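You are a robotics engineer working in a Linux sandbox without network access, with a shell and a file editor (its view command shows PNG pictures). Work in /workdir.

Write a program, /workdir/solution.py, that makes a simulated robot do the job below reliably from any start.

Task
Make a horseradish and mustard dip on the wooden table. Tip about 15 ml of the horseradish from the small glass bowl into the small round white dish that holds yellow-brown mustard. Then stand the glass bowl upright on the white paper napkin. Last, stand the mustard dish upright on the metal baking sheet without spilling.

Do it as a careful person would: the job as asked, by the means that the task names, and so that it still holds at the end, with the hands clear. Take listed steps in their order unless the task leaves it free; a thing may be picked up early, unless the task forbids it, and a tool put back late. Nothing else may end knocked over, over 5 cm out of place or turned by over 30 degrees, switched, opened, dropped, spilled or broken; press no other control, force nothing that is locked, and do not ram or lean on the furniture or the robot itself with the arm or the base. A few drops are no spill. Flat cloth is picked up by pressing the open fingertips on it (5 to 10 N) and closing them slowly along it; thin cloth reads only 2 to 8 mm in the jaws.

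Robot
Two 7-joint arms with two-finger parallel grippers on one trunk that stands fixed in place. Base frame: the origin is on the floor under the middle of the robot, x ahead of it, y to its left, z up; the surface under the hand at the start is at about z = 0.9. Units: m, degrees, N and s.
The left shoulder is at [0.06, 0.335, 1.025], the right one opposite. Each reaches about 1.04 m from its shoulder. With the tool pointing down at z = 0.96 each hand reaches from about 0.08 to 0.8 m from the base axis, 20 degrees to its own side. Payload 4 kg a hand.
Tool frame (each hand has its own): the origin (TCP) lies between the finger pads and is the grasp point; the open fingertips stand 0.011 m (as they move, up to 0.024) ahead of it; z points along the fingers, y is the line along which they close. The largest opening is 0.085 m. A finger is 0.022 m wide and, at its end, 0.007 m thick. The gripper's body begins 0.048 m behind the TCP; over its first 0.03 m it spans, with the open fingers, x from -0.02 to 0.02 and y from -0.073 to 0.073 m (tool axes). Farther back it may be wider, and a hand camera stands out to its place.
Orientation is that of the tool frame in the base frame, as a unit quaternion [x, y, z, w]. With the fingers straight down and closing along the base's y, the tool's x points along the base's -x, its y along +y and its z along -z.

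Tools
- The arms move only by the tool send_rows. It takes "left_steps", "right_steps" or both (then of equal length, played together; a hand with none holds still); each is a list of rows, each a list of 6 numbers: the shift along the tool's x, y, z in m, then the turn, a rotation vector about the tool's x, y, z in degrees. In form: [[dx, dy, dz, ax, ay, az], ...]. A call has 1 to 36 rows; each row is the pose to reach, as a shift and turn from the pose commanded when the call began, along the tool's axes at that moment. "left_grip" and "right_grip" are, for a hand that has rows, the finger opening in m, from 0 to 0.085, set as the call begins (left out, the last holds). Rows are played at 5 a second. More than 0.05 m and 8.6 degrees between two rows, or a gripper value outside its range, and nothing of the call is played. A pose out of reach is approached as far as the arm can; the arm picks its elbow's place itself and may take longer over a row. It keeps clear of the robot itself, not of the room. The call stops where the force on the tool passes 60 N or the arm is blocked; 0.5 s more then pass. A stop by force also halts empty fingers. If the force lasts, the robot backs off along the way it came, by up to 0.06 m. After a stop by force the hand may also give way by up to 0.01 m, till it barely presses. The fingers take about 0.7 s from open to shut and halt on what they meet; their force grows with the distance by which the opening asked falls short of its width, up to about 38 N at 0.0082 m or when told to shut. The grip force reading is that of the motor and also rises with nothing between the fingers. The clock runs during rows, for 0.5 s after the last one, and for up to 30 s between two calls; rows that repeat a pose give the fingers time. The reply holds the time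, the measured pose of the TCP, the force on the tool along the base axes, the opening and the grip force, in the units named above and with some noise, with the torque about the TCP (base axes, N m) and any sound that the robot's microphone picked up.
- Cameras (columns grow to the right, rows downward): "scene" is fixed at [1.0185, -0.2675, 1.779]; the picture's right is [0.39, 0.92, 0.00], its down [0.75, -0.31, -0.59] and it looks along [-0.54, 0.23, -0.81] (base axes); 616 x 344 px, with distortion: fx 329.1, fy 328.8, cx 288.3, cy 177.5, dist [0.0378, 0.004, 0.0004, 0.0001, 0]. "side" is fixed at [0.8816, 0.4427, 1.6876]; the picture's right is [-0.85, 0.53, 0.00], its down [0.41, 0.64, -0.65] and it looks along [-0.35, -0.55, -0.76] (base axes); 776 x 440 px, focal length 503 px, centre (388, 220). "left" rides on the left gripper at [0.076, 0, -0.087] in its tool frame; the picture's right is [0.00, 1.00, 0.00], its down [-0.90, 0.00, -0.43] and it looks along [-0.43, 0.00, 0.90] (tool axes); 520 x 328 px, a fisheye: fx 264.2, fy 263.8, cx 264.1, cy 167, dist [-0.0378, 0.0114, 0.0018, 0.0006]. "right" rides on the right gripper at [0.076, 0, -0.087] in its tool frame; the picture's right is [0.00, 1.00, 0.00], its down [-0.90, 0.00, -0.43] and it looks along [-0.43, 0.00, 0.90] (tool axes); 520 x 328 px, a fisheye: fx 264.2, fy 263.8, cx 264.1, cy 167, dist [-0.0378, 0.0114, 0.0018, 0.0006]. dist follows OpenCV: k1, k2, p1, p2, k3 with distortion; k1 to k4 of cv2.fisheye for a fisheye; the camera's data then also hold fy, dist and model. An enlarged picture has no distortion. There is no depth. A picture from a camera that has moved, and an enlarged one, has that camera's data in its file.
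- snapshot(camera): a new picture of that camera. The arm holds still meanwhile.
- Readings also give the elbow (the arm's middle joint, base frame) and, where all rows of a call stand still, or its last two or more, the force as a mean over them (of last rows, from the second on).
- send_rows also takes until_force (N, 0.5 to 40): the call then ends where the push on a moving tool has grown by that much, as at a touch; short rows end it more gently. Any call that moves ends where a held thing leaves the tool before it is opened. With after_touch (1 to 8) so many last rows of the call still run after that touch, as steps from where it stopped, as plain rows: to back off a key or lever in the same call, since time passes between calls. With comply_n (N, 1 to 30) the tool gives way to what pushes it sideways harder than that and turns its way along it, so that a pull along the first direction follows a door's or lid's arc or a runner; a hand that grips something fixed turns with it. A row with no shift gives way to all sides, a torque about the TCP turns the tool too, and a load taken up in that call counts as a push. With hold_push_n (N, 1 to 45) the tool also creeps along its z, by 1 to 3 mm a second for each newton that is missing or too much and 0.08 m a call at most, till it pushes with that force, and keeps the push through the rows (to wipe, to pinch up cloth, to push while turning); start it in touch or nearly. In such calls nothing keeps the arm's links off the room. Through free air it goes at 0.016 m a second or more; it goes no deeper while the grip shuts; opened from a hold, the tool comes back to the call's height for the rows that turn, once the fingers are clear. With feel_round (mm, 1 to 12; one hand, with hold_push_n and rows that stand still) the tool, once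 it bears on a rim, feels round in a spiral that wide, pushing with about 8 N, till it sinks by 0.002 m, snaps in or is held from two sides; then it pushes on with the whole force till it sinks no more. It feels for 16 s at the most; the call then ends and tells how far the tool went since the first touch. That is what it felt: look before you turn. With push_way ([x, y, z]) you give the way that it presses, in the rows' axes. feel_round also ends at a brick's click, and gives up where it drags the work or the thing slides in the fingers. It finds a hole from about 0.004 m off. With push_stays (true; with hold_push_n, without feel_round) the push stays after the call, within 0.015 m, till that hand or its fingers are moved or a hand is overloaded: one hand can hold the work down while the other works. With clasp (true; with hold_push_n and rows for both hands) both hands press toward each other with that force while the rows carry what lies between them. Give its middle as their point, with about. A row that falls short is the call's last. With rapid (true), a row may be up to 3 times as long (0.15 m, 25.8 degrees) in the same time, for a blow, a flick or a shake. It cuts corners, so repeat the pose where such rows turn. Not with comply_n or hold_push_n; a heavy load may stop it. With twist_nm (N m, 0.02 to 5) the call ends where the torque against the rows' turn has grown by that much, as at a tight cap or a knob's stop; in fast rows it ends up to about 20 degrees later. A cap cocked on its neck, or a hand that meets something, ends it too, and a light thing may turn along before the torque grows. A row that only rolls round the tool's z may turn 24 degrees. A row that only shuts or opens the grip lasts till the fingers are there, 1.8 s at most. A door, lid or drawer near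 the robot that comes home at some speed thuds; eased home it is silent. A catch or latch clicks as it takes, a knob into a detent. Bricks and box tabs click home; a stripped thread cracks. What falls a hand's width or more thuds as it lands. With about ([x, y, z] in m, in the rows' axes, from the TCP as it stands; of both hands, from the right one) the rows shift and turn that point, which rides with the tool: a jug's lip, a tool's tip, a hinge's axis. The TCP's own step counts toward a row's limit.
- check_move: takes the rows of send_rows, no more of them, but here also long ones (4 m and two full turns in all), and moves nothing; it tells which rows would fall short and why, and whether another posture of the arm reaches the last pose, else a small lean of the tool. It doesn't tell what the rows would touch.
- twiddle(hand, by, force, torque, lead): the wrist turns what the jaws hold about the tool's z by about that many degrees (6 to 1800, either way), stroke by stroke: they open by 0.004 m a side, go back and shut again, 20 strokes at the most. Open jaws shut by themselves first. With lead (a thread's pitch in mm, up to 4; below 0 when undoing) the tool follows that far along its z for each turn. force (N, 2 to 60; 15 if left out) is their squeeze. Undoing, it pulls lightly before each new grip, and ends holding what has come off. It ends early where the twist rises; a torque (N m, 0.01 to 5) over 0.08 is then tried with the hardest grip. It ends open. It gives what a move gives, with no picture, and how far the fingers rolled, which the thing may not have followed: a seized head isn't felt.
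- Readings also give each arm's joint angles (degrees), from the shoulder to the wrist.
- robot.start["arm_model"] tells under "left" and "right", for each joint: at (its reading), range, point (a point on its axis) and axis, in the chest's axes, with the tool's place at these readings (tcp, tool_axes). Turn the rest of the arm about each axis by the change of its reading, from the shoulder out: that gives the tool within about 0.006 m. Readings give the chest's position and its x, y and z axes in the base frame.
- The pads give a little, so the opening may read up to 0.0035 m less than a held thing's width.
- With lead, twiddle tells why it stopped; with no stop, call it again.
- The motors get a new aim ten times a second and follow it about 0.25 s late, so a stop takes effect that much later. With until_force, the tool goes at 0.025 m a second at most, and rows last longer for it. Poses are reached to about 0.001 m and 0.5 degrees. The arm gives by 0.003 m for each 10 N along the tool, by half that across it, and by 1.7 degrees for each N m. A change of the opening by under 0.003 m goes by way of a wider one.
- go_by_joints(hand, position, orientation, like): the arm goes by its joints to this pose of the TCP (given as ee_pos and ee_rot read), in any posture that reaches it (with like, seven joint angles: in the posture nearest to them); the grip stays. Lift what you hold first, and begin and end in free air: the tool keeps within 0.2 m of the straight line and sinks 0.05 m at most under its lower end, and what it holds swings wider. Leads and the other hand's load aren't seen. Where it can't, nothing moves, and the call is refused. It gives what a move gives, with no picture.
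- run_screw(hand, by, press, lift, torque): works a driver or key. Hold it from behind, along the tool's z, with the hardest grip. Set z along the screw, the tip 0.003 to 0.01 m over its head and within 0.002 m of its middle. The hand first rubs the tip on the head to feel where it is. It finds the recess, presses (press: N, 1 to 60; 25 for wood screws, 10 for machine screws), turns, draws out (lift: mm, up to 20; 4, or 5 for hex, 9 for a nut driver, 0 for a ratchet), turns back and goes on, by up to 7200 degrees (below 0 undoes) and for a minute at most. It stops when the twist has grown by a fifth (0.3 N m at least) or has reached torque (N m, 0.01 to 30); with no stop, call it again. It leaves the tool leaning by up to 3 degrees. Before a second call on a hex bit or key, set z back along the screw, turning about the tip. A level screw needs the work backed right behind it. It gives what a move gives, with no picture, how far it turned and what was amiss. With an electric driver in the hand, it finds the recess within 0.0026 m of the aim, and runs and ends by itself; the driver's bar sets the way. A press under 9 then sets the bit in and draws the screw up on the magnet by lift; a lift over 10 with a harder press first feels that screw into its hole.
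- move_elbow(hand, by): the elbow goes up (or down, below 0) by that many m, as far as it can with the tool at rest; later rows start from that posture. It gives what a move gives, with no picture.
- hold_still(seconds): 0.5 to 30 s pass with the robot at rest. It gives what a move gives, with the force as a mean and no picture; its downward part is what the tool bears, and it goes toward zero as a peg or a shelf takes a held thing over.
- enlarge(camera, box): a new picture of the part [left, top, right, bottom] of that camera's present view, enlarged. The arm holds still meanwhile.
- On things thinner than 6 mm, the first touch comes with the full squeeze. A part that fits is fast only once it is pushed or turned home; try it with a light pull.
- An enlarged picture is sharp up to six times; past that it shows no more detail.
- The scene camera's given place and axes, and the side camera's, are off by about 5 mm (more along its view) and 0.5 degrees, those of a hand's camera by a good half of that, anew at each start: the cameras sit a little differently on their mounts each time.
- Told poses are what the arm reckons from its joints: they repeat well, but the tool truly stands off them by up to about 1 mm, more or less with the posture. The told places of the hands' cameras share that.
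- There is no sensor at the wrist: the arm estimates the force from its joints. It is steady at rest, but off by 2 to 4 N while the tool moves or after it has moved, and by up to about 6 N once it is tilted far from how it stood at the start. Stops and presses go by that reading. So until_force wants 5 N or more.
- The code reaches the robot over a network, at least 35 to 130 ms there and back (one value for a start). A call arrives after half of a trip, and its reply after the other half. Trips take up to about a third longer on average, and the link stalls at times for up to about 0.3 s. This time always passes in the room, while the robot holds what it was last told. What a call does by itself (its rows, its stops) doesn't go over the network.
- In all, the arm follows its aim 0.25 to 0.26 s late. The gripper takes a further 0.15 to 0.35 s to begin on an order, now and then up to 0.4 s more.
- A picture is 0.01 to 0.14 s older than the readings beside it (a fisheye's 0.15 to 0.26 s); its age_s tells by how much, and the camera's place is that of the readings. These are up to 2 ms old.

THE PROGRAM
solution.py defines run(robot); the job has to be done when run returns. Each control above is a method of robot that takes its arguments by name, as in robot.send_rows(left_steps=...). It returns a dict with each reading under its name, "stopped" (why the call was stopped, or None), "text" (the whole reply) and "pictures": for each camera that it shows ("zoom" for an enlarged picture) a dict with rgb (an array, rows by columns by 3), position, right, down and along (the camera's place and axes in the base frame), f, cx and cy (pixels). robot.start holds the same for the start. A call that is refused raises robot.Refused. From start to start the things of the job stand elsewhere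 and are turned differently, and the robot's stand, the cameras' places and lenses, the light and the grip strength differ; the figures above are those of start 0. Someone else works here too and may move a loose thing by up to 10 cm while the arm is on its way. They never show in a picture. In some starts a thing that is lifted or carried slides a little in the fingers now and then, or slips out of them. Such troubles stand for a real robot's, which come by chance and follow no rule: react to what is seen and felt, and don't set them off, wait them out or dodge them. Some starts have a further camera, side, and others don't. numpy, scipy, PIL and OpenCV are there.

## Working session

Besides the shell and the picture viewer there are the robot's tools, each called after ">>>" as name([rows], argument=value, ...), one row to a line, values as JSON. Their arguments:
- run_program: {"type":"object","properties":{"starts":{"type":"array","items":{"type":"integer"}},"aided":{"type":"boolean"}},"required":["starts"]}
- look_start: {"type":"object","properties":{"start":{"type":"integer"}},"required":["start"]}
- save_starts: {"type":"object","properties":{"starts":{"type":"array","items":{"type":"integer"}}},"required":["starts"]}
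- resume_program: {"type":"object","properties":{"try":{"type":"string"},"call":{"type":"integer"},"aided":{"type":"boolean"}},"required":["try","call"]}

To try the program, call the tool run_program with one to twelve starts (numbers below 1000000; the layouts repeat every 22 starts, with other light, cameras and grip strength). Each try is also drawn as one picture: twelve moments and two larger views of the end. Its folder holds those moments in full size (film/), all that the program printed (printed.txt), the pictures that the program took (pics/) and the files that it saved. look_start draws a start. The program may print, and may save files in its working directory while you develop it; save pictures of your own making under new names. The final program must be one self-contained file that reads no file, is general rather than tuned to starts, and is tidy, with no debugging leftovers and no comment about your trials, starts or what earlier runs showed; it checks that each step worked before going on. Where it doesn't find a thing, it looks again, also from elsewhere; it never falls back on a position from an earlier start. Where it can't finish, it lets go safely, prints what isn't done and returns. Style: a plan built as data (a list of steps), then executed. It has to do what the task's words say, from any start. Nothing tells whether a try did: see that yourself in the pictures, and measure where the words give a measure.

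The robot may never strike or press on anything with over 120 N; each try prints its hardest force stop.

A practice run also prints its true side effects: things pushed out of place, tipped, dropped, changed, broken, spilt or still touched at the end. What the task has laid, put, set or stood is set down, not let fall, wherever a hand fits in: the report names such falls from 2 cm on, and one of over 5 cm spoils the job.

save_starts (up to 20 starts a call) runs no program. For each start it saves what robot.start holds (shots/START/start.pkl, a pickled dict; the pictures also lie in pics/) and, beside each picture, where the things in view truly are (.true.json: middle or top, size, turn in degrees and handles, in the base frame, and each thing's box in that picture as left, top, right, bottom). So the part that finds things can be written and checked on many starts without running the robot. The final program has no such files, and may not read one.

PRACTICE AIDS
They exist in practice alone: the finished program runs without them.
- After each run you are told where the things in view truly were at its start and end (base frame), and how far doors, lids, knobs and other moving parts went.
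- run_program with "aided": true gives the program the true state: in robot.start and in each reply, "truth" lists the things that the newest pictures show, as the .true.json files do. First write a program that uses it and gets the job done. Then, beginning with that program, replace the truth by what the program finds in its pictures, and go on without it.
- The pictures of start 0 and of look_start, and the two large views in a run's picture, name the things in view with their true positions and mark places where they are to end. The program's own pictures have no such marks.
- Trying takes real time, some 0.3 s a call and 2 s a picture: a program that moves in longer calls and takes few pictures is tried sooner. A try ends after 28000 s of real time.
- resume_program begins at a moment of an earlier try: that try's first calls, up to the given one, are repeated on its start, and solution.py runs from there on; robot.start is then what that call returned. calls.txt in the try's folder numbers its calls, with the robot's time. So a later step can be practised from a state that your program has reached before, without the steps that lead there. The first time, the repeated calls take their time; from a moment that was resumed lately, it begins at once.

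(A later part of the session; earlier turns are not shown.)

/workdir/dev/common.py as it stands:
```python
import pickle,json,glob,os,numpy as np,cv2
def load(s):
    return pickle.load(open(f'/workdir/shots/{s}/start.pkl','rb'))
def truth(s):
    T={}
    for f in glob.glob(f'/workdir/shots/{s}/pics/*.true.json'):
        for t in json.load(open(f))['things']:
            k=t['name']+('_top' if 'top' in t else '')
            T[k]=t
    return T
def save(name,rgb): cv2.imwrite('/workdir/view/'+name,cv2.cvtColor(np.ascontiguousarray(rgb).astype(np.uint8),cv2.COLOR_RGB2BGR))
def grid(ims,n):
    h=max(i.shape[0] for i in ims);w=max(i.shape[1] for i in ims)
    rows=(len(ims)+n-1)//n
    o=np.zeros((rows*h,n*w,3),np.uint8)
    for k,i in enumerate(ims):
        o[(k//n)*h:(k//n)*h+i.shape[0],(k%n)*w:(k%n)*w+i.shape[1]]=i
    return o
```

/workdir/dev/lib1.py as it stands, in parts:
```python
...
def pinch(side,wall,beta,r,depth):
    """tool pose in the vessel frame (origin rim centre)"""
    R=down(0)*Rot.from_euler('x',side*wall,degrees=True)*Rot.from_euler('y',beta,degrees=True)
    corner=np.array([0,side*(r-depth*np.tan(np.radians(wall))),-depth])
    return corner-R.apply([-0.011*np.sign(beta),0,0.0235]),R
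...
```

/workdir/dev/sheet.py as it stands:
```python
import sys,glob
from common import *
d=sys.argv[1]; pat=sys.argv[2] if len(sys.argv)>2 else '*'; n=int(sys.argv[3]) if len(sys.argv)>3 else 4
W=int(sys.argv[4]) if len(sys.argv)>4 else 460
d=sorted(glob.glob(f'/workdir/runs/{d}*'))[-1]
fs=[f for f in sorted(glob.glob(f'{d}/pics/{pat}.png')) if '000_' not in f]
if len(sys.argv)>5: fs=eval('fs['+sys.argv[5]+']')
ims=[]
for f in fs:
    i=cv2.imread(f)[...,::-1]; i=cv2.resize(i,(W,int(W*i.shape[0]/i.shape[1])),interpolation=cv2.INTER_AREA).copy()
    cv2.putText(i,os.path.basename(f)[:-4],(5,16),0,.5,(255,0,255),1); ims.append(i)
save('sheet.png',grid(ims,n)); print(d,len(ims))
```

View /workdir/view/g.png

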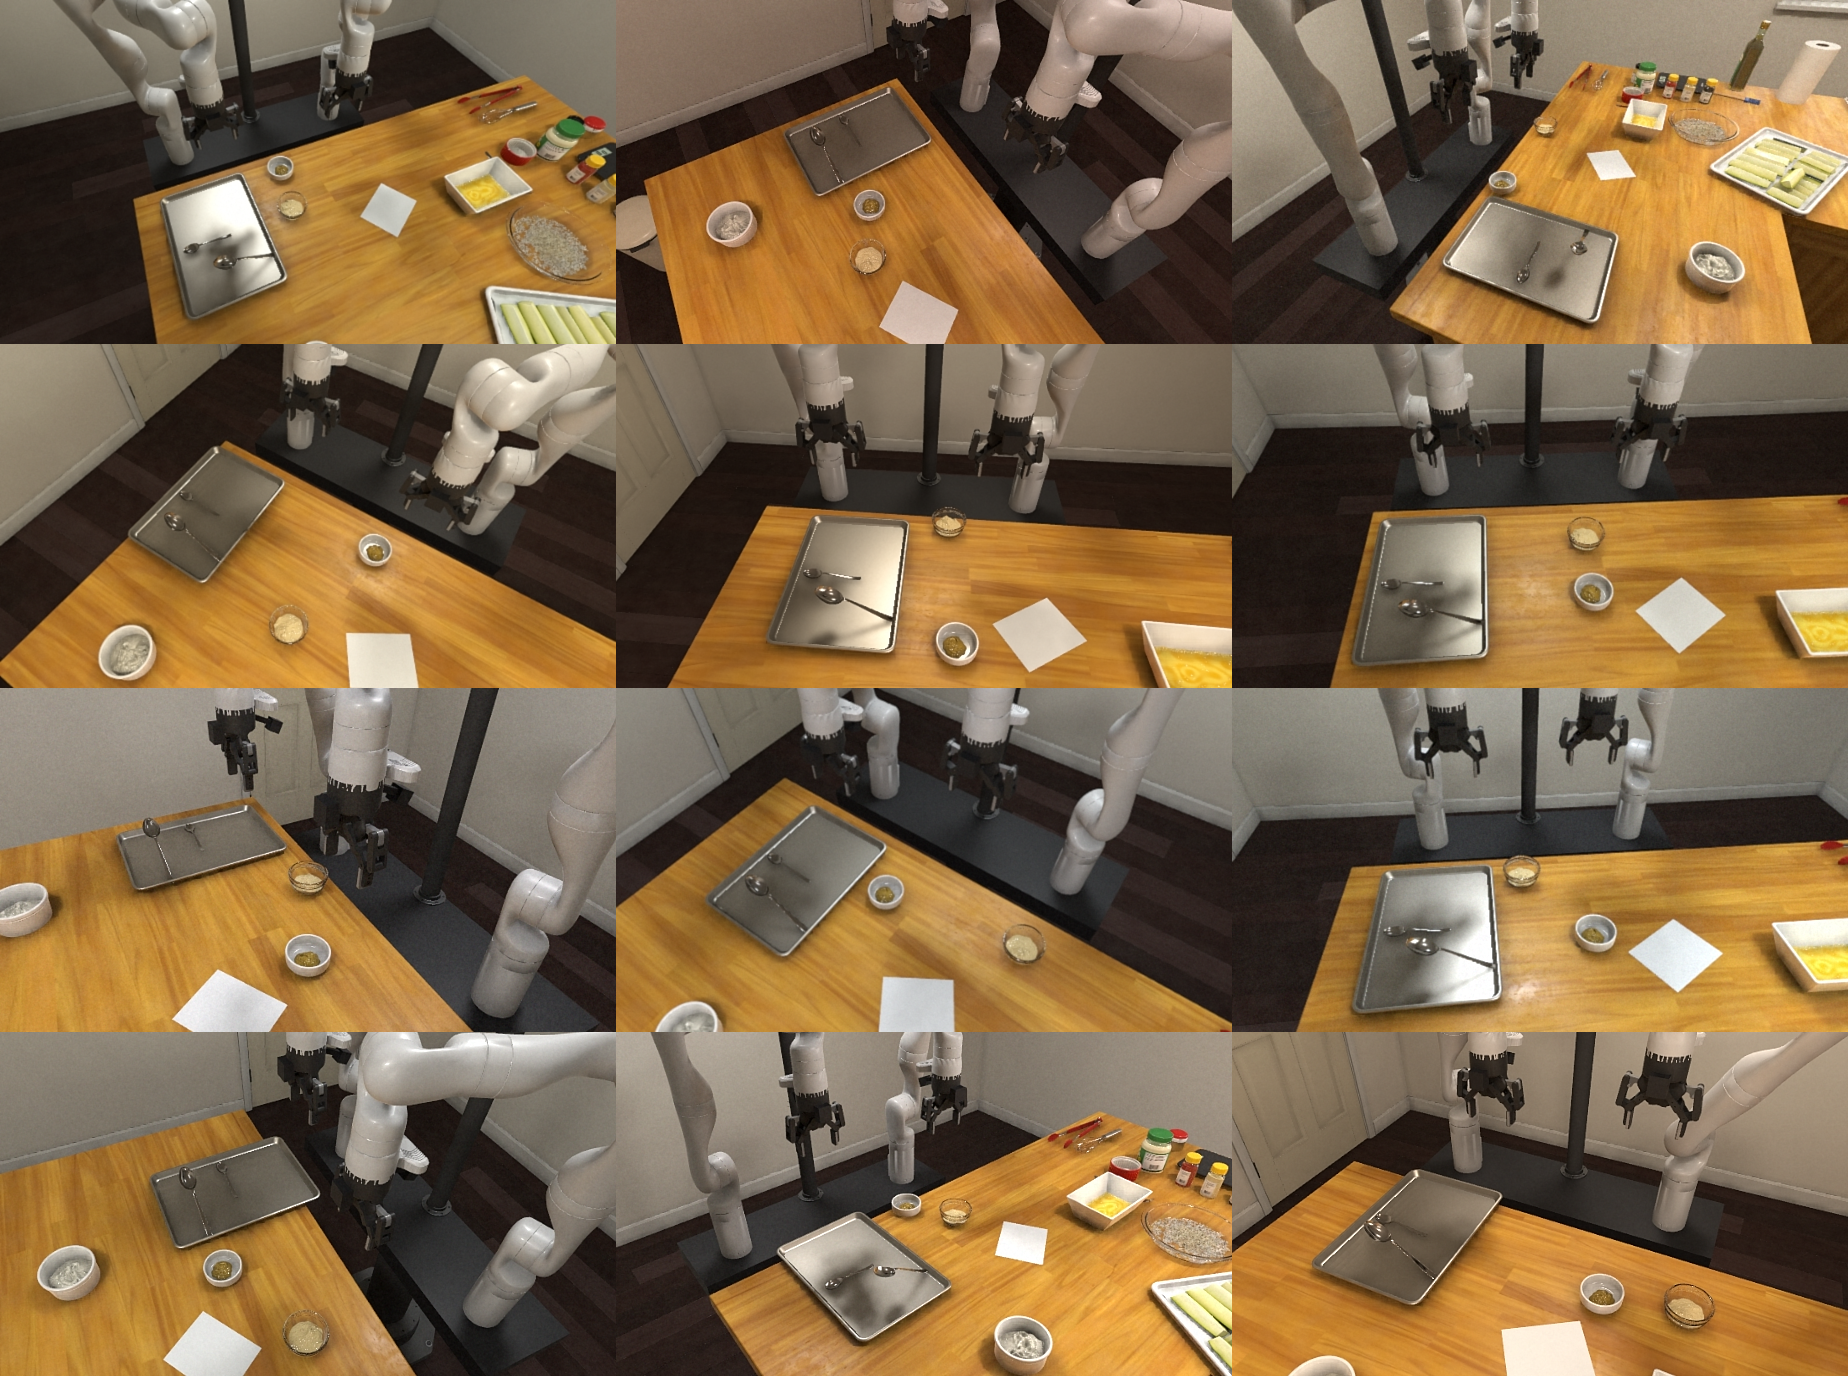

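```bash
cd /workdir/dev; python sheet.py 009 '*left' 4 480 '0:34:2'; ls ../runs/*/ | head -60
```

```text
/workdir/runs/009_start22 17
../runs/003_start0/:
calls.txt
film
film.png
log.pkl
pics
printed.txt
solution.py

../runs/004_start0/:
calls.txt
film
film.png
pics
printed.txt
solution.py

../runs/005_start0/:
calls.txt
film
film.png
log.pkl
pics
printed.txt
solution.py

../runs/006_start0/:
calls.txt
film
film.png
printed.txt
solution.py

../runs/007_start0/:
calls.txt
film
film.png
log.pkl
pics
printed.txt
solution.py

../runs/008_start0/:
calls.txt
film
film.png
pics
printed.txt
solution.py

../runs/008_start22/:
calls.txt
film
film.png
log.pkl
pics
printed.txt
solution.py

../runs/008_start44/:
```

View /workdir/view/sheet.png

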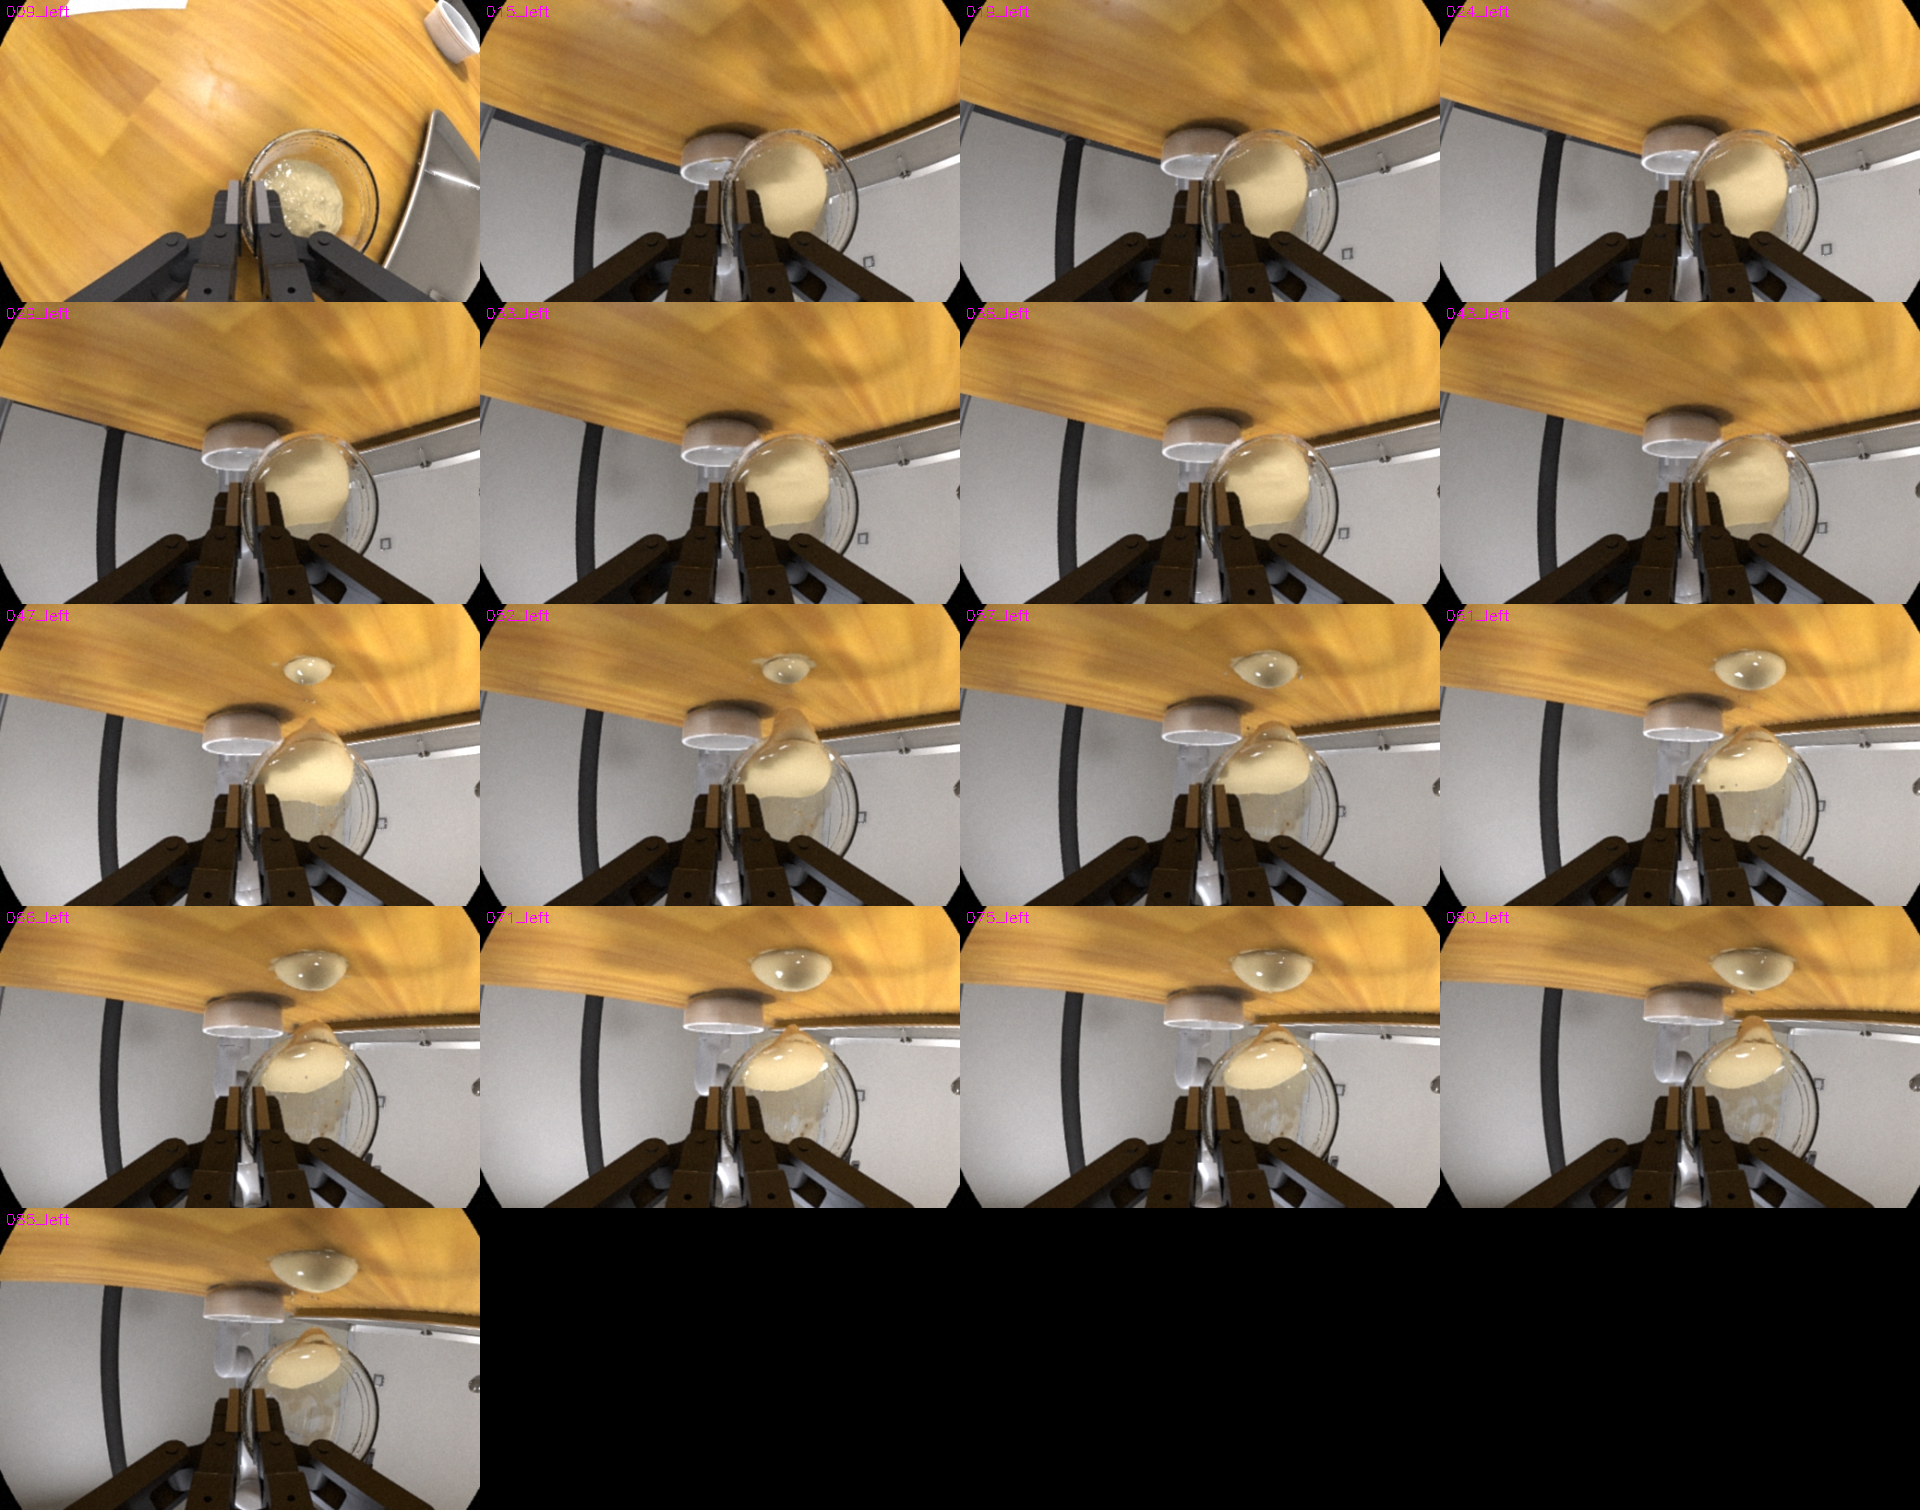

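```bash
cd /workdir/dev; python - <<'E'
from common import *
st=load(0)
print(st.keys())
import pprint
pprint.pprint(st['arm_model']['left'])
for k,v in st['pictures'].items(): print(k,{a:(b if a!='rgb' else b.shape) for a,b in v.items()})
E
```

```text
dict_keys(['stopped', 'text', 'time_s', 'left_ee_pos', 'left_ee_rot', 'left_ft_force', 'left_torque', 'left_width', 'left_grasp_force', 'left_joint angles', 'left_elbow', 'right_ee_pos', 'right_ee_rot', 'right_ft_force', 'right_torque', 'right_width', 'right_grasp_force', 'right_joint angles', 'right_elbow', 'chest position', 'chest axes', 'pictures', 'arm_model'])
{'at': [2.99, 17.65, -34.2, 70.9, 9.91, 94.31, 144.77],
 'axis': [[0.0, 0.0, -1.0],
          [0.0522, 0.9986, 0.0],
          [0.3028, -0.0158, 0.9529],
          [0.5781, 0.798, -0.1704],
          [0.8151, -0.5745, 0.0748],
          [0.5761, 0.8174, 0.0012],
          [0.0005, 0.0012, -1.0]],
 'point': [[0.06, 0.33, -0.1284],
           [0.0603, 0.3354, 0.0],
           [0.1243, 0.3384, 0.2005],
           [0.1843, 0.33, 0.402],
           [0.3505, 0.2052, 0.4187],
           [0.4368, 0.1441, 0.4266],
           [0.4367, 0.1442, 0.2592]],
 'range': [[-175.0, 175.0],
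           [-126.0, 126.0],
           [-175.0, 175.0],
           [2.0, 145.0],
           [-175.0, 175.0],
           [-117.0, 117.0],
           [-175.0, 175.0]],
 'slides': [False, False, False, False, False, False, False],
 'tcp': [0.4368, 0.1444, 0.1171],
 'tool_axes': [[-1.0, -0.0009, -0.0005],
               [-0.0009, 1.0, 0.0012],
               [0.0005, 0.0012, -1.0]]}
scene {'position': array([ 1.0185, -0.2675,  1.779 ]), 'right': array([0.389 , 0.9213, 0.    ]), 'down': array([ 0.7451, -0.3146, -0.5881]), 'along': array([-0.5418,  0.2288, -0.8088]), 'f': 329.1, 'cx': 288.3, 'cy': 177.5, 'fy': 328.8, 'dist': array([0.0378, 0.004 , 0.0004, 0.0001, 0.    ]), 'model': 'radial', 'age_s': 0.101, 'rgb': (344, 616, 3)}
right {'position': array([ 0.3316, -0.2125,  1.2282]), 'right': array([7.0e-04, 1.0e+00, 2.8e-03]), 'down': array([ 0.9022, -0.0019,  0.4314]), 'along': array([ 0.4314,  0.0023, -0.9022]), 'f': 264.2, 'cx': 264.1, 'cy': 167.0, 'fy': 263.8, 'dist': array([-0.0378,  0.0114,  0.0018,  0.0006]), 'model': 'fisheye', 'age_s': 0.213, 'rgb': (328, 520, 3)}
left {'position': array([0.3601, 0.1445, 1.2291]), 'right': array([2.0e-04, 1.0e+00, 2.4e-03]), 'down': array([ 0.9025, -0.0012,  0.4307]), 'along': array([ 0.4307,  0.002 , -0.9025]), 'f': 264.2, 'cx': 264.1, 'cy': 167.0, 'fy': 263.8, 'dist': array([-0.0378,  0.0114,  0.0018,  0.0006]), 'model': 'fisheye', 'age_s': 0.249, 'rgb': (328, 520, 3)}
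side {'position': array([0.8816, 0.4427, 1.6876]), 'right': array([-0.8457,  0.5337,  0.    ]), 'down': array([ 0.405 ,  0.6417, -0.6513]), 'along': array([-0.3476, -0.5508, -0.7588]), 'f': 503.3, 'cx': 388.0, 'cy': 220.0, 'age_s': 0.09, 'rgb': (440, 776, 3)}
```

>>> save_starts(starts=[100,101,102,103,104,105,106,107,108,109,110,111,112,113,114,115,116,117,118,119])

```text
shots/100: start.pkl, pics/000_scene.true.json, pics/000_right.true.json, pics/000_left.true.json, pics/000_side.true.json
shots/101: start.pkl, pics/000_scene.true.json, pics/000_right.true.json, pics/000_left.true.json, pics/000_side.true.json
shots/102: start.pkl, pics/000_scene.true.json, pics/000_right.true.json, pics/000_left.true.json, pics/000_side.true.json
shots/103: start.pkl, pics/000_scene.true.json, pics/000_right.true.json, pics/000_left.true.json, pics/000_side.true.json
shots/104: start.pkl, pics/000_scene.true.json, pics/000_right.true.json, pics/000_left.true.json, pics/000_side.true.json
shots/105: start.pkl, pics/000_scene.true.json, pics/000_right.true.json, pics/000_left.true.json, pics/000_side.true.json
shots/106: start.pkl, pics/000_scene.true.json, pics/000_right.true.json, pics/000_left.true.json, pics/000_side.true.json
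shots/107: start.pkl, pics/000_scene.true.json, pics/000_right.true.json, pics/000_left.true.json, pics/000_side.true.json
shots/108: start.pkl, pics/000_scene.true.json, pics/000_right.true.json, pics/000_left.true.json, pics/000_side.true.json
shots/109: start.pkl, pics/000_scene.true.json, pics/000_right.true.json, pics/000_left.true.json, pics/000_side.true.json
shots/110: start.pkl, pics/000_scene.true.json, pics/000_right.true.json, pics/000_left.true.json, pics/000_side.true.json
shots/111: start.pkl, pics/000_scene.true.json, pics/000_right.true.json, pics/000_left.true.json, pics/000_side.true.json
shots/112: start.pkl, pics/000_scene.true.json, pics/000_right.true.json, pics/000_left.true.json, pics/000_side.true.json
shots/113: start.pkl, pics/000_scene.true.json, pics/000_right.true.json, pics/000_left.true.json, pics/000_side.true.json
shots/114: start.pkl, pics/000_scene.true.json, pics/000_right.true.json, pics/000_left.true.json, pics/000_side.true.json
shots/115: start.pkl, pics/000_scene.true.json, pics/000_right.true.json, pics/000_left.true.json, pics/000_side.true.json
shots/116: start.pkl, pics/000_scene.true.json, pics/000_right.true.json, pics/000_left.true.json, pics/000_side.true.json
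shots/117: start.pkl, pics/000_scene.true.json, pics/000_right.true.json, pics/000_left.true.json, pics/000_side.true.json
shots/118: start.pkl, pics/000_scene.true.json, pics/000_right.true.json, pics/000_left.true.json, pics/000_side.true.json
shots/119: start.pkl, pics/000_scene.true.json, pics/000_right.true.json, pics/000_left.true.json, pics/000_side.true.json
```

```bash
cd /workdir/dev; mkdir -p src; cat > src/a_head.py <<'E'
"""Tip 15 ml of horseradish into the mustard dish, stand the glass bowl on the napkin and the dish on the sheet."""
import itertools
from collections import namedtuple

import cv2
import numpy as np
from scipy.optimize import minimize
from scipy.spatial.transform import Rotation

TABLE = 0.900
UP = np.array([0.0, 0.0, 1.0])
HANDS = ("left", "right")

# Outer rim radius, height, wall thickness, outward slope of the wall in degrees, depth of the pinch.
Vessel = namedtuple("Vessel", "radius height wall slope depth")
VESSELS = {"bowl": Vessel(0.045, 0.046, 0.004, 10.0, 0.019), "dish": Vessel(0.042, 0.031, 0.004, 2.0, 0.016)}
# Length, width, height of the surface that a vessel stands on.
Flat = namedtuple("Flat", "length width floor")
FLATS = {"napkin": Flat(0.15, 0.12, 0.001), "sheet": Flat(0.39, 0.27, 0.004)}


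class Failed(Exception):
    """A step can't be finished."""


# ---------------------------------------------------------------- poses (4 x 4 matrices)

def shift(x=0.0, y=0.0, z=0.0):
    pose = np.eye(4)
    pose[:3, 3] = x, y, z
    return pose


def turn(axis, degrees):
    pose = np.eye(4)
    i, j = {"x": (1, 2), "y": (2, 0), "z": (0, 1)}[axis]
    c, s = np.cos(np.radians(degrees)), np.sin(np.radians(degrees))
    pose[i, i], pose[i, j], pose[j, i], pose[j, j] = c, -s, s, c
    return pose


def apply(pose, points):
    return np.asarray(points) @ pose[:3, :3].T + pose[:3, 3]


def circle(radius, z=0.0, count=72):
    angle = np.linspace(0, 2 * np.pi, count, endpoint=False)
    return np.c_[radius * np.cos(angle), radius * np.sin(angle), np.full(count, z)]


def ramp(value, zero, one):
    return np.clip((value - zero) / (one - zero), 0.0, 1.0)

E
cat > src/b_vision.py <<'E'

# ---------------------------------------------------------------- seeing

CELL = 0.004
GRID = np.stack(np.meshgrid(np.arange(0.10, 1.05, CELL), np.arange(-0.70, 0.70, CELL), indexing="ij"), -1)
REACHABLE = (GRID[..., 0] > 0.2) & (GRID[..., 0] < 0.9) & (np.abs(GRID[..., 1]) < 0.58)

Sighting = namedtuple("Sighting", "xy yaw score")


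def project(camera, points):
    """Pixel positions of points in the base frame; far outside the picture for points behind the camera."""
    offset = np.asarray(points, float) - camera["position"]
    x, y, z = (offset @ camera[axis] for axis in ("right", "down", "along"))
    behind = z < 0.01
    z = np.maximum(z, 0.01)
    k = camera.get("dist")
    if camera.get("model") == "fisheye":
        radius = np.hypot(x, y) + 1e-9
        t = np.arctan2(radius, z)
        scale = t * np.polyval([k[3], k[2], k[1], k[0], 1.0], t * t) / radius
        a, b = x * scale, y * scale
        behind |= t > 1.05
    else:
        a, b = x / z, y / z
        r2 = a * a + b * b
        behind |= r2 > 2.5
        if k is not None:
            scale = np.polyval([k[4], k[1], k[0], 1.0], r2)
            a, b = (a * scale + 2 * k[2] * a * b + k[3] * (r2 + 2 * a * a),
                    b * scale + 2 * k[3] * a * b + k[2] * (r2 + 2 * b * b))
    pixels = np.stack([camera["cx"] + camera["f"] * a, camera["cy"] + camera.get("fy", camera["f"]) * b], -1)
    return np.where(behind[..., None], -1e3, pixels).astype(np.float32)


class View:
    """A picture, its colours measured against the wood of the table, and the parts that the robot hides."""

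    def __init__(self, camera, hidden_by=()):
        self.camera = camera
        self.log = np.log(cv2.GaussianBlur(camera["rgb"].astype(np.float32), (0, 0), 0.6) + 4)
        red, green, blue = cv2.split(self.log)
        warmth = red - blue
        wood = (warmth > 0.8) & (green > 3.9)
        wood = wood if wood.sum() > 500 else warmth >= np.percentile(warmth, 90)
        self.pale = np.median(warmth[wood]) - warmth
        self.light = green - np.median(green[wood])
        self.shown = (self.light > -1.0).astype(np.float32)
        for *centre, radius in hidden_by:
            distance = np.linalg.norm(centre - camera["position"])
            if distance > 1.5 * radius:
                pixel = project(camera, centre).round().astype(int)
                cv2.circle(self.shown, tuple(map(int, pixel)), int(camera["f"] * radius / distance), 0, -1)

    def sample(self, image, points):
        pixels = project(self.camera, points)
        flat = pixels.reshape(-1, pixels.shape[-2], 2)
        values = cv2.remap(image, flat, None, cv2.INTER_LINEAR, borderValue=0)
        return values.reshape(pixels.shape[:-1] + image.shape[2:])

    def from_above(self, image, height):
        """What is shown of an image, laid out on the grid at a height over the table."""
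        return self.sample(image * self.shown, np.dstack([GRID, np.full(GRID.shape[:2], TABLE + height)]))

    def share(self, image, height, kernel, unseen=0.0):
        """Mean of an image over a kernel round each cell; what isn't shown counts as `unseen`."""
        return unseen + cv2.filter2D(self.from_above(image - unseen, height), -1, kernel / kernel.sum(),
                                     borderType=cv2.BORDER_CONSTANT)


def kernel_axes(reach):
    count = int(reach / CELL) + 1
    return np.mgrid[-count:count + 1, -count:count + 1] * CELL


def ring(inner, outer):
    radius = np.hypot(*kernel_axes(outer))
    return (ramp(radius, outer + CELL / 2, outer - CELL / 2)
            * ramp(radius, inner - CELL / 2, inner + CELL / 2)).astype(np.float32)


def frame(flat, yaw, inner, outer):
    """The band from `inner` to `outer` outside the edge of a turned rectangle."""
    x, y = kernel_axes(np.hypot(flat.length, flat.width) / 2 + 2 * max(outer, 0))
    c, s = np.cos(np.radians(yaw)), np.sin(np.radians(yaw))
    edge = np.maximum(np.abs(c * x + s * y) - flat.length / 2, np.abs(c * y - s * x) - flat.width / 2)
    return (ramp(edge, outer + CELL / 2, outer - CELL / 2) * ramp(edge, inner - CELL / 2, inner + CELL / 2)).astype(np.float32)


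def bowl_scores(view):
    """A cream lump with wood, not a white rim, round it."""
    cream = ramp(view.pale, 0.25, 0.42) * ramp(view.pale, 0.95, 0.8) * ramp(view.light, -0.3, -0.05)
    wood = ramp(view.pale, 0.45, 0.25)
    yield 0.0, (view.share(cream, 0.016, ring(-1, 0.025), 0.3)
                * view.share(1 - cream, 0.016, ring(0.038, 0.05), 0.6)
                * ramp(view.share(wood, 0.016, ring(0.036, 0.07), 0.4), 0.2, 0.6))


def dish_scores(view):
    """A white rim with something yellow inside and little white outside."""
    white = ramp(view.pale, 0.55, 0.8)
    yield 0.0, (view.share(white, 0.031, ring(0.034, 0.041), 0.3)
                * ramp(view.share(ramp(view.pale, 0.75, 0.5), 0.016, ring(-1, 0.016)), 0.1, 0.7)
                * ramp(view.share(1 - white, 0.022, ring(0.052, 0.066), 0.5), 0.2, 0.7))


def napkin_scores(view):
    """A bright white rectangle with wood round it."""
    white = ramp(view.pale, 0.6, 0.8) * ramp(view.light, -0.25, 0.05)
    wood = ramp(view.pale, 0.55, 0.35)
    for yaw in range(0, 180, 10):
        yield yaw, (ramp(view.share(white, 0.0, frame(FLATS["napkin"], yaw, -1, -0.004), 0.75), 0.5, 1.0)
                    * ramp(view.share(white, 0.0, frame(FLATS["napkin"], yaw, -1, -0.004)), 0.1, 0.5)
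                    * ramp(view.share(wood, 0.0, frame(FLATS["napkin"], yaw, 0.004, 0.016), 0.7), 0.4, 1.0))


def sheet_scores(view):
    """A large grey rectangle with wood round it."""
    grey = ramp(view.pale, 0.45, 0.65)
    for yaw in range(-90, 90, 5):
        yield yaw, (ramp(view.share(grey, 0.016, frame(FLATS["sheet"], yaw, -1, -0.004), 0.8), 0.6, 1.0)
                    * ramp(view.share(grey, 0.016, frame(FLATS["sheet"], yaw, -1, -0.004)), 0.15, 0.5)
                    * ramp(view.share(1 - grey, 0.016, frame(FLATS["sheet"], yaw, 0.006, 0.022), 0.7), 0.4, 1.0))


SCORERS = {"bowl": bowl_scores, "dish": dish_scores, "napkin": napkin_scores, "sheet": sheet_scores}


def spot(view, name, allowed=REACHABLE):
    """The likeliest place of a thing in one picture."""
    best = Sighting(None, 0.0, 0.0)
    for yaw, scores in SCORERS[name](view):
        scores = scores * allowed
        cell = np.unravel_index(scores.argmax(), scores.shape)
        if scores[cell] > best.score:
            best = Sighting(GRID[cell], yaw, float(scores[cell]))
    return best

E
cat > tv.py <<'E'
import sys,time
from common import *
exec(open('src/a_head.py').read()+open('src/b_vision.py').read())
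NM={'bowl':'small glass bowl','dish':'mustard dish','napkin':'paper napkin','sheet':'baking sheet'}
S=list(range(40))+list(range(100,120))
names=sys.argv[1].split(',')
for s in S:
    st=load(s);T=truth(s)
    V={c:View(p) for c,p in st['pictures'].items()}
    for n in names:
        if NM[n] not in T: continue
        tp=np.array(T[NM[n]]['centre'][:2]); o=[]
        for c in ('scene','side','left','right'):
            if c not in V: continue
            near=np.linalg.norm(GRID-tp,axis=-1)<(0.05 if n!='sheet' else 0.12)
            a=spot(V[c],n,REACHABLE&near); b=spot(V[c],n,REACHABLE&~near)
            o.append('%s %.2f e%3.0f |%.2f'%(c[:2],a.score,1000*np.linalg.norm(a.xy-tp) if a.xy is not None else -1,b.score)+(str(b.xy.round(2)) if b.score>0.35 else ''))
        print(s,n,'   '.join(o))
E
time python tv.py bowl
```

```text
0 bowl sc 0.49 e 25 |0.42[0.85 0.54]   si 0.81 e  7 |0.54[0.55 0.32]   le 0.88 e  8 |0.63[0.54 0.2 ]   ri 0.40 e 24 |0.62[ 0.48 -0.08]
1 bowl sc 0.88 e 12 |0.58[0.37 0.19]   si 0.90 e  3 |0.61[ 0.41 -0.1 ]   le 0.91 e  3 |0.55[0.71 0.31]   ri 0.76 e  9 |0.57[ 0.5  -0.06]
2 bowl sc 0.98 e 16 |0.66[ 0.38 -0.53]   si 0.75 e  9 |0.47[0.5  0.13]   le 0.77 e  6 |0.55[0.48 0.16]   ri 0.96 e  3 |0.62[0.61 0.5 ]
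3 bowl sc 0.74 e  3 |0.51[0.37 0.18]   si 0.90 e  4 |0.49[ 0.4  -0.15]   le 0.89 e  5 |0.60[0.71 0.34]   ri 0.74 e 10 |0.60[ 0.48 -0.02]
4 bowl sc 0.87 e  8 |0.49[0.6  0.09]   si 0.93 e  3 |0.58[0.78 0.57]   le 0.92 e  6 |0.72[0.72 0.31]   ri 0.88 e  5 |0.61[0.54 0.34]
5 bowl sc 0.93 e  1 |0.58[ 0.72 -0.03]   si 0.87 e  5 |0.41[0.76 0.51]   le 0.84 e  4 |0.53[0.49 0.24]   ri 0.78 e 10 |0.59[ 0.51 -0.05]
6 bowl sc 0.93 e 16 |0.40[0.39 0.37]   si 0.87 e  4 |0.52[0.7  0.48]   le 0.93 e  5 |0.63[0.5 0.3]   ri 0.93 e  5 |0.47[ 0.54 -0.02]
7 bowl sc 0.60 e  9 |0.50[0.46 0.15]   si 0.83 e 18 |0.36[0.85 0.53]   le 0.91 e  7 |0.52[0.48 0.18]   ri 0.38 e 12 |0.29
8 bowl sc 0.88 e  3 |0.46[0.81 0.44]   si 0.82 e  3 |0.24   le 0.92 e  6 |0.61[0.49 0.14]   ri 0.65 e 12 |0.40[0.63 0.07]
9 bowl sc 0.85 e  8 |0.40[0.42 0.3 ]   si 0.89 e  1 |0.46[ 0.5  -0.02]   le 0.44 e  3 |0.36[0.57 0.31]   ri 0.90 e  9 |0.74[0.65 0.53]
10 bowl sc 0.98 e  6 |0.52[0.42 0.07]   si 0.90 e  8 |0.49[0.74 0.04]   le 0.84 e  3 |0.50[0.56 0.28]   ri 0.84 e  6 |0.52[0.6  0.49]
11 bowl sc 0.90 e 15 |0.46[0.62 0.22]   si 0.87 e  1 |0.56[ 0.7  -0.34]   le 0.73 e  1 |0.69[0.48 0.33]   ri 0.66 e 13 |0.63[0.54 0.26]
12 bowl sc 0.87 e  4 |0.51[0.39 0.23]   si 0.89 e 12 |0.58[ 0.66 -0.52]   le 0.24 e 22 |0.67[ 0.74 -0.  ]   ri 0.84 e  5 |0.70[ 0.48 -0.08]
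13 bowl sc 0.95 e 16 |0.53[0.81 0.53]   si 0.67 e  7 |0.35   le 0.84 e  4 |0.51[0.48 0.34]   ri 0.88 e  2 |0.63[0.64 0.58]
14 bowl sc 0.90 e  6 |0.62[0.81 0.45]   si 0.77 e 17 |0.42[ 0.47 -0.07]   le 0.88 e  4 |0.63[ 0.69 -0.06]   ri 0.91 e  2 |0.58[ 0.5  -0.14]
15 bowl sc 0.58 e 11 |0.45[0.5  0.26]   si 0.85 e 11 |0.61[ 0.73 -0.39]   le 0.75 e  4 |0.64[0.49 0.27]   ri 0.68 e  9 |0.47[0.6 0.4]
16 bowl sc 0.98 e 13 |0.53[0.71 0.47]   si 0.81 e  4 |0.43[0.64 0.06]   le 0.83 e  4 |0.59[ 0.83 -0.04]   ri 0.95 e  2 |0.58[0.55 0.51]
17 bowl sc 0.97 e  7 |0.53[0.76 0.49]   si 0.73 e  7 |0.26   le 0.83 e  8 |0.68[0.72 0.27]   ri 0.90 e  7 |0.68[ 0.48 -0.11]
18 bowl sc 0.71 e  7 |0.51[0.43 0.34]   si 0.83 e  4 |0.48[ 0.64 -0.18]   le 0.84 e  5 |0.54[0.72 0.27]   ri 0.94 e  3 |0.65[ 0.5 -0.1]
19 bowl sc 0.94 e  3 |0.51[ 0.54 -0.38]   si 0.32 e 50 |0.38[0.44 0.  ]   le 0.84 e  3 |0.57[0.47 0.18]   ri 0.90 e  5 |0.49[0.7  0.32]
20 bowl sc 0.90 e  8 |0.54[0.68 0.1 ]   si 0.90 e 15 |0.38[0.88 0.54]   le 0.40 e 48 |0.50[0.68 0.34]   ri 0.86 e  3 |0.57[0.59 0.56]
21 bowl sc 0.95 e 14 |0.49[ 0.57 -0.02]   si 0.93 e  4 |0.44[0.62 0.46]   le 0.96 e  8 |0.65[0.5  0.31]   ri 0.88 e  8 |0.61[ 0.88 -0.09]
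22 bowl sc 0.93 e  4 |0.60[0.68 0.47]   si 0.66 e 10 |0.48[0.39 0.1 ]   le 0.29 e 20 |0.58[0.45 0.15]   ri 0.72 e  4 |0.47[ 0.46 -0.08]
23 bowl sc 0.92 e  9 |0.63[0.56 0.38]   si 0.88 e  7 |0.36[0.67 0.5 ]   le 0.82 e 13 |0.60[ 0.61 -0.03]   ri 0.38 e 15 |0.62[ 0.48 -0.02]
24 bowl sc 0.93 e 10 |0.43[0.68 0.01]   si 0.94 e  3 |0.60[ 0.36 -0.45]   le 0.91 e  4 |0.51[0.48 0.17]   ri 0.59 e 24 |0.45[ 0.52 -0.07]
25 bowl sc 0.92 e  9 |0.51[ 0.54 -0.12]   si 0.83 e  7 |0.63[0.75 0.5 ]   le 0.86 e 12 |0.62[0.7 0.5]   ri 0.22 e 43 |0.66[ 0.51 -0.05]
26 bowl sc 0.44 e  4 |0.45[0.87 0.52]   si 0.84 e 14 |0.50[0.48 0.24]   le 0.79 e  6 |0.60[0.68 0.1 ]   ri 0.90 e  6 |0.48[0.69 0.5 ]
27 bowl sc 0.93 e  7 |0.57[0.7 0.5]   si 0.36 e 49 |0.48[0.52 0.14]   le 0.83 e  4 |0.49[0.46 0.2 ]   ri 0.92 e  5 |0.70[ 0.51 -0.05]
28 bowl sc 0.93 e 12 |0.41[0.46 0.18]   si 0.94 e  6 |0.52[0.46 0.18]   le 0.95 e  5 |0.48[0.48 0.24]   ri 0.96 e  5 |0.68[ 0.88 -0.16]
29 bowl sc 0.86 e 16 |0.47[0.5  0.18]   si 0.90 e  5 |0.56[ 0.8  -0.22]   le 0.82 e  3 |0.51[0.53 0.3 ]   ri 0.92 e  4 |0.60[0.55 0.45]
30 bowl sc 0.85 e 10 |0.42[ 0.74 -0.12]   si 0.87 e  6 |0.54[0.41 0.29]   le 0.88 e  3 |0.50[0.64 0.07]   ri 0.67 e 10 |0.46[ 0.54 -0.08]
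31 bowl sc 0.75 e  5 |0.33   si 0.89 e 17 |0.51[0.8  0.49]   le 0.49 e 13 |0.50[0.49 0.32]   ri 0.86 e  8 |0.65[ 0.9  -0.05]
32 bowl sc 0.56 e 12 |0.46[0.64 0.04]   si 0.93 e  1 |0.56[ 0.83 -0.22]   le 0.79 e 11 |0.53[0.69 0.32]   ri 0.90 e 14 |0.67[0.64 0.52]
33 bowl sc 0.94 e  4 |0.44[0.82 0.45]   si 0.96 e  6 |0.47[0.43 0.11]   le 0.50 e  5 |0.69[0.48 0.32]   ri 0.74 e 17 |0.69[0.64 0.52]
34 bowl sc 0.88 e  3 |0.54[0.4  0.11]   si 0.87 e  7 |0.54[0.83 0.44]   le 0.32 e 32 |0.65[ 0.74 -0.  ]   ri 0.85 e  4 |0.77[0.66 0.49]
35 bowl sc 0.90 e  4 |0.63[ 0.43 -0.38]   si 0.86 e  7 |0.38[0.62 0.56]   le 0.86 e  6 |0.56[0.65 0.08]   ri 0.22 e 48 |0.53[ 0.9 -0. ]
36 bowl sc 0.94 e  7 |0.52[0.82 0.42]   si 0.81 e  7 |0.55[0.4  0.24]   le 0.87 e  4 |0.57[0.52 0.16]   ri 0.88 e  4 |0.65[ 0.52 -0.12]
37 bowl sc 0.92 e 24 |0.48[0.52 0.39]   si 0.90 e  6 |0.49[0.55 0.15]   le 0.36 e 11 |0.63[0.48 0.28]   ri 0.77 e  5 |0.71[0.65 0.48]
38 bowl sc 0.68 e  4 |0.34   si 0.96 e  2 |0.59[ 0.7 -0.1]   le 0.65 e  7 |0.54[ 0.84 -0.04]   ri 0.95 e  4 |0.53[ 0.83 -0.04]
39 bowl sc 0.43 e 14 |0.59[0.77 0.04]   si 0.86 e  2 |0.45[0.41 0.5 ]   le 0.86 e  6 |0.51[0.59 0.55]   ri 0.82 e  7 |0.68[ 0.5  -0.11]
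100 bowl sc 0.88 e 12 |0.66[ 0.9  -0.37]   si 0.90 e  8 |0.54[0.78 0.04]   le 0.25 e 16 |0.69[ 0.74 -0.  ]   ri 0.77 e  1 |0.69[ 0.74 -0.01]
101 bowl sc 0.94 e 16 |0.64[ 0.77 -0.04]   si 0.83 e  7 |0.29   le 0.83 e 10 |0.63[0.89 0.  ]   ri 0.65 e 16 |0.55[0.48 0.03]
102 bowl sc 0.88 e  9 |0.47[0.48 0.29]   si 0.91 e  5 |0.53[0.82 0.47]   le 0.90 e  2 |0.51[0.56 0.18]   ri 0.89 e  2 |0.65[ 0.5  -0.13]
103 bowl sc 0.91 e  7 |0.30   si 0.88 e 27 |0.55[0.51 0.38]   le 0.50 e  2 |0.65[0.48 0.27]   ri 0.78 e  2 |0.74[0.66 0.5 ]
104 bowl sc 0.89 e 12 |0.47[0.5  0.18]   si 0.96 e  4 |0.54[ 0.84 -0.2 ]   le 0.79 e  4 |0.59[ 0.84 -0.04]   ri 0.96 e  4 |0.50[ 0.81 -0.06]
105 bowl sc 0.76 e 15 |0.55[ 0.74 -0.12]   si 0.85 e 10 |0.50[0.44 0.32]   le 0.71 e  2 |0.51[0.59 0.55]   ri 0.91 e  4 |0.67[0.62 0.1 ]
106 bowl sc 0.95 e 28 |0.62[0.78 0.48]   si 0.76 e  5 |0.50[0.59 0.04]   le 0.83 e  5 |0.61[0.54 0.2 ]   ri 0.94 e 19 |0.66[ 0.49 -0.1 ]
107 bowl sc 0.74 e 15 |0.56[0.64 0.05]   si 0.85 e  5 |0.44[ 0.67 -0.07]   le 0.88 e  8 |0.77[0.55 0.55]   ri 0.74 e  5 |0.56[ 0.87 -0.08]
108 bowl sc 0.92 e  6 |0.49[ 0.71 -0.03]   si 0.75 e  6 |0.58[0.55 0.4 ]   le 0.52 e 15 |0.52[0.71 0.3 ]   ri 0.88 e  8 |0.53[0.57 0.52]
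109 bowl sc 0.92 e  4 |0.47[0.72 0.05]   si 0.43 e 32 |0.43[ 0.9  -0.07]   le 0.95 e  0 |0.62[0.5  0.31]   ri 0.58 e 18 |0.52[ 0.44 -0.  ]
110 bowl sc 0.09 e 49 |0.49[ 0.61 -0.01]   si 0.84 e  8 |0.54[0.78 0.52]   le 0.75 e  6 |0.66[0.61 0.56]   ri 0.39 e 33 |0.51[ 0.48 -0.1 ]
111 bowl sc 0.84 e  7 |0.65[0.73 0.18]   si 0.92 e  4 |0.45[ 0.52 -0.07]   le 0.74 e 21 |0.66[ 0.61 -0.03]   ri 0.44 e 23 |0.53[ 0.5  -0.06]
112 bowl sc 0.88 e 15 |0.41[0.76 0.01]   si 0.95 e  9 |0.66[ 0.88 -0.27]   le 0.90 e  3 |0.48[0.51 0.22]   ri 0.96 e  9 |0.72[0.61 0.49]
113 bowl sc 0.93 e 12 |0.64[ 0.78 -0.17]   si 0.85 e  4 |0.57[0.56 0.38]   le 0.90 e  4 |0.45[0.71 0.31]   ri 0.65 e 13 |0.53[0.58 0.55]
114 bowl sc 0.92 e  9 |0.54[ 0.36 -0.4 ]   si 0.66 e  1 |0.41[0.59 0.1 ]   le 0.84 e  4 |0.62[0.69 0.1 ]   ri 0.92 e  6 |0.56[0.6  0.56]
115 bowl sc 0.96 e 14 |0.46[0.76 0.53]   si 0.91 e  5 |0.58[0.78 0.58]   le 0.80 e  9 |0.54[0.48 0.23]   ri 0.77 e  6 |0.57[ 0.47 -0.02]
116 bowl sc 0.94 e  7 |0.61[0.45 0.17]   si 0.86 e  3 |0.52[ 0.9  -0.14]   le 0.92 e  4 |0.57[0.49 0.3 ]   ri 0.94 e  7 |0.49[ 0.54 -0.05]
117 bowl sc 0.94 e 13 |0.39[0.5  0.01]   si 0.95 e  5 |0.52[ 0.62 -0.39]   le 0.80 e  6 |0.54[0.52 0.3 ]   ri 0.94 e  3 |0.74[0.62 0.55]
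118 bowl sc 0.95 e 12 |0.62[0.82 0.51]   si 0.94 e  8 |0.58[ 0.9  -0.08]   le 0.80 e  3 |0.55[0.63 0.06]   ri 0.66 e 12 |0.58[0.63 0.06]
119 bowl sc 0.89 e  1 |0.36[ 0.9  -0.04]   si 0.84 e  4 |0.42[0.81 0.46]   le 0.42 e  7 |0.68[0.68 0.32]   ri 0.83 e  9 |0.73[0.64 0.52]
real	0m12.944s
user	0m12.109s
sys	0m0.414s
```

```bash
cd /workdir/dev; cat > tv2.py <<'E'
import sys,time
from common import *
exec(open('src/a_head.py').read()+open('src/b_vision.py').read())
NM={'bowl':'small glass bowl','dish':'mustard dish','napkin':'paper napkin','sheet':'baking sheet'}
n=sys.argv[1]; ims=[]
for a in sys.argv[2:]:
    s,c=a.split(':'); s=int(s); st=load(s);T=truth(s); v=View(st['pictures'][c]); tp=np.array(T[NM[n]]['centre'][:2])
    g=np.stack(np.meshgrid(np.arange(-.08,.08,.001),np.arange(-.08,.08,.001),indexing='ij'),-1)+tp
    P=np.dstack([g,np.full(g.shape[:2],0.916)])
    rgb=v.sample(v.camera['rgb'],P); pale=v.sample(v.pale,P); li=v.sample(v.light,P)
    col=lambda x:cv2.applyColorMap(np.clip(x*255,0,255).astype(np.uint8),cv2.COLORMAP_JET)[...,::-1]
    i=np.vstack([rgb,col(pale/1.2),col(li/1.6+.5)]).copy(); cv2.putText(i,a,(3,14),0,.5,(255,0,255),1); ims.append(i)
    m=np.linalg.norm(g-tp,axis=-1)<.018
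    print(a,np.percentile(pale[m],[10,50,90]).round(2),np.percentile(li[m],[10,50,90]).round(2))
save('g.png',grid(ims,11))
E
python tv2.py bowl 0:scene 110:scene 26:scene 39:scene 32:scene 15:scene 7:scene 7:right 9:left 12:left 22:left 23:right 31:left 33:left 37:left 100:left 103:left 119:left 111:right 108:left 2:scene 6:left
```

```text
0:scene [0.73 0.75 0.78] [0.37 0.42 0.44]
110:scene [0.75 0.78 0.8 ] [0.4  0.46 0.49]
26:scene [0.75 0.76 0.78] [0.41 0.45 0.47]
39:scene [0.7  0.72 0.74] [0.36 0.41 0.44]
32:scene [0.76 0.79 0.82] [0.32 0.4  0.46]
15:scene [0.72 0.75 0.78] [0.31 0.35 0.4 ]
7:scene [0.71 0.74 0.76] [0.29 0.34 0.38]
7:right [0. 0. 0.] [0. 0. 0.]
9:left [0.67 0.69 0.74] [0.16 0.22 0.28]
12:left [0.74 0.99 1.07] [-1.32 -1.12 -0.42]
22:left [0.7  0.75 1.09] [-1.34 -1.12 -0.5 ]
23:right [0.63 0.85 0.87] [-1.58 -1.56 -1.21]
31:left [0.66 0.69 0.77] [0.22 0.3  0.35]
33:left [0.56 0.68 0.97] [-1.27 -0.17  0.21]
37:left [0.47 0.65 0.79] [-1.37 -1.22  0.22]
100:left [0.68 0.71 1.05] [-1.29 -1.13 -0.81]
103:left [0.61 0.69 0.74] [-1.16  0.16  0.26]
119:left [0.65 0.69 0.76] [0.06 0.22 0.27]
111:right [0.72 0.99 1.04] [-1.77 -1.51 -0.59]
108:left [0.68 0.74 0.8 ] [0.28 0.34 0.38]
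2:scene [0.44 0.59 0.63] [0.17 0.27 0.34]
6:left [0.7  0.72 0.74] [0.24 0.29 0.32]
```

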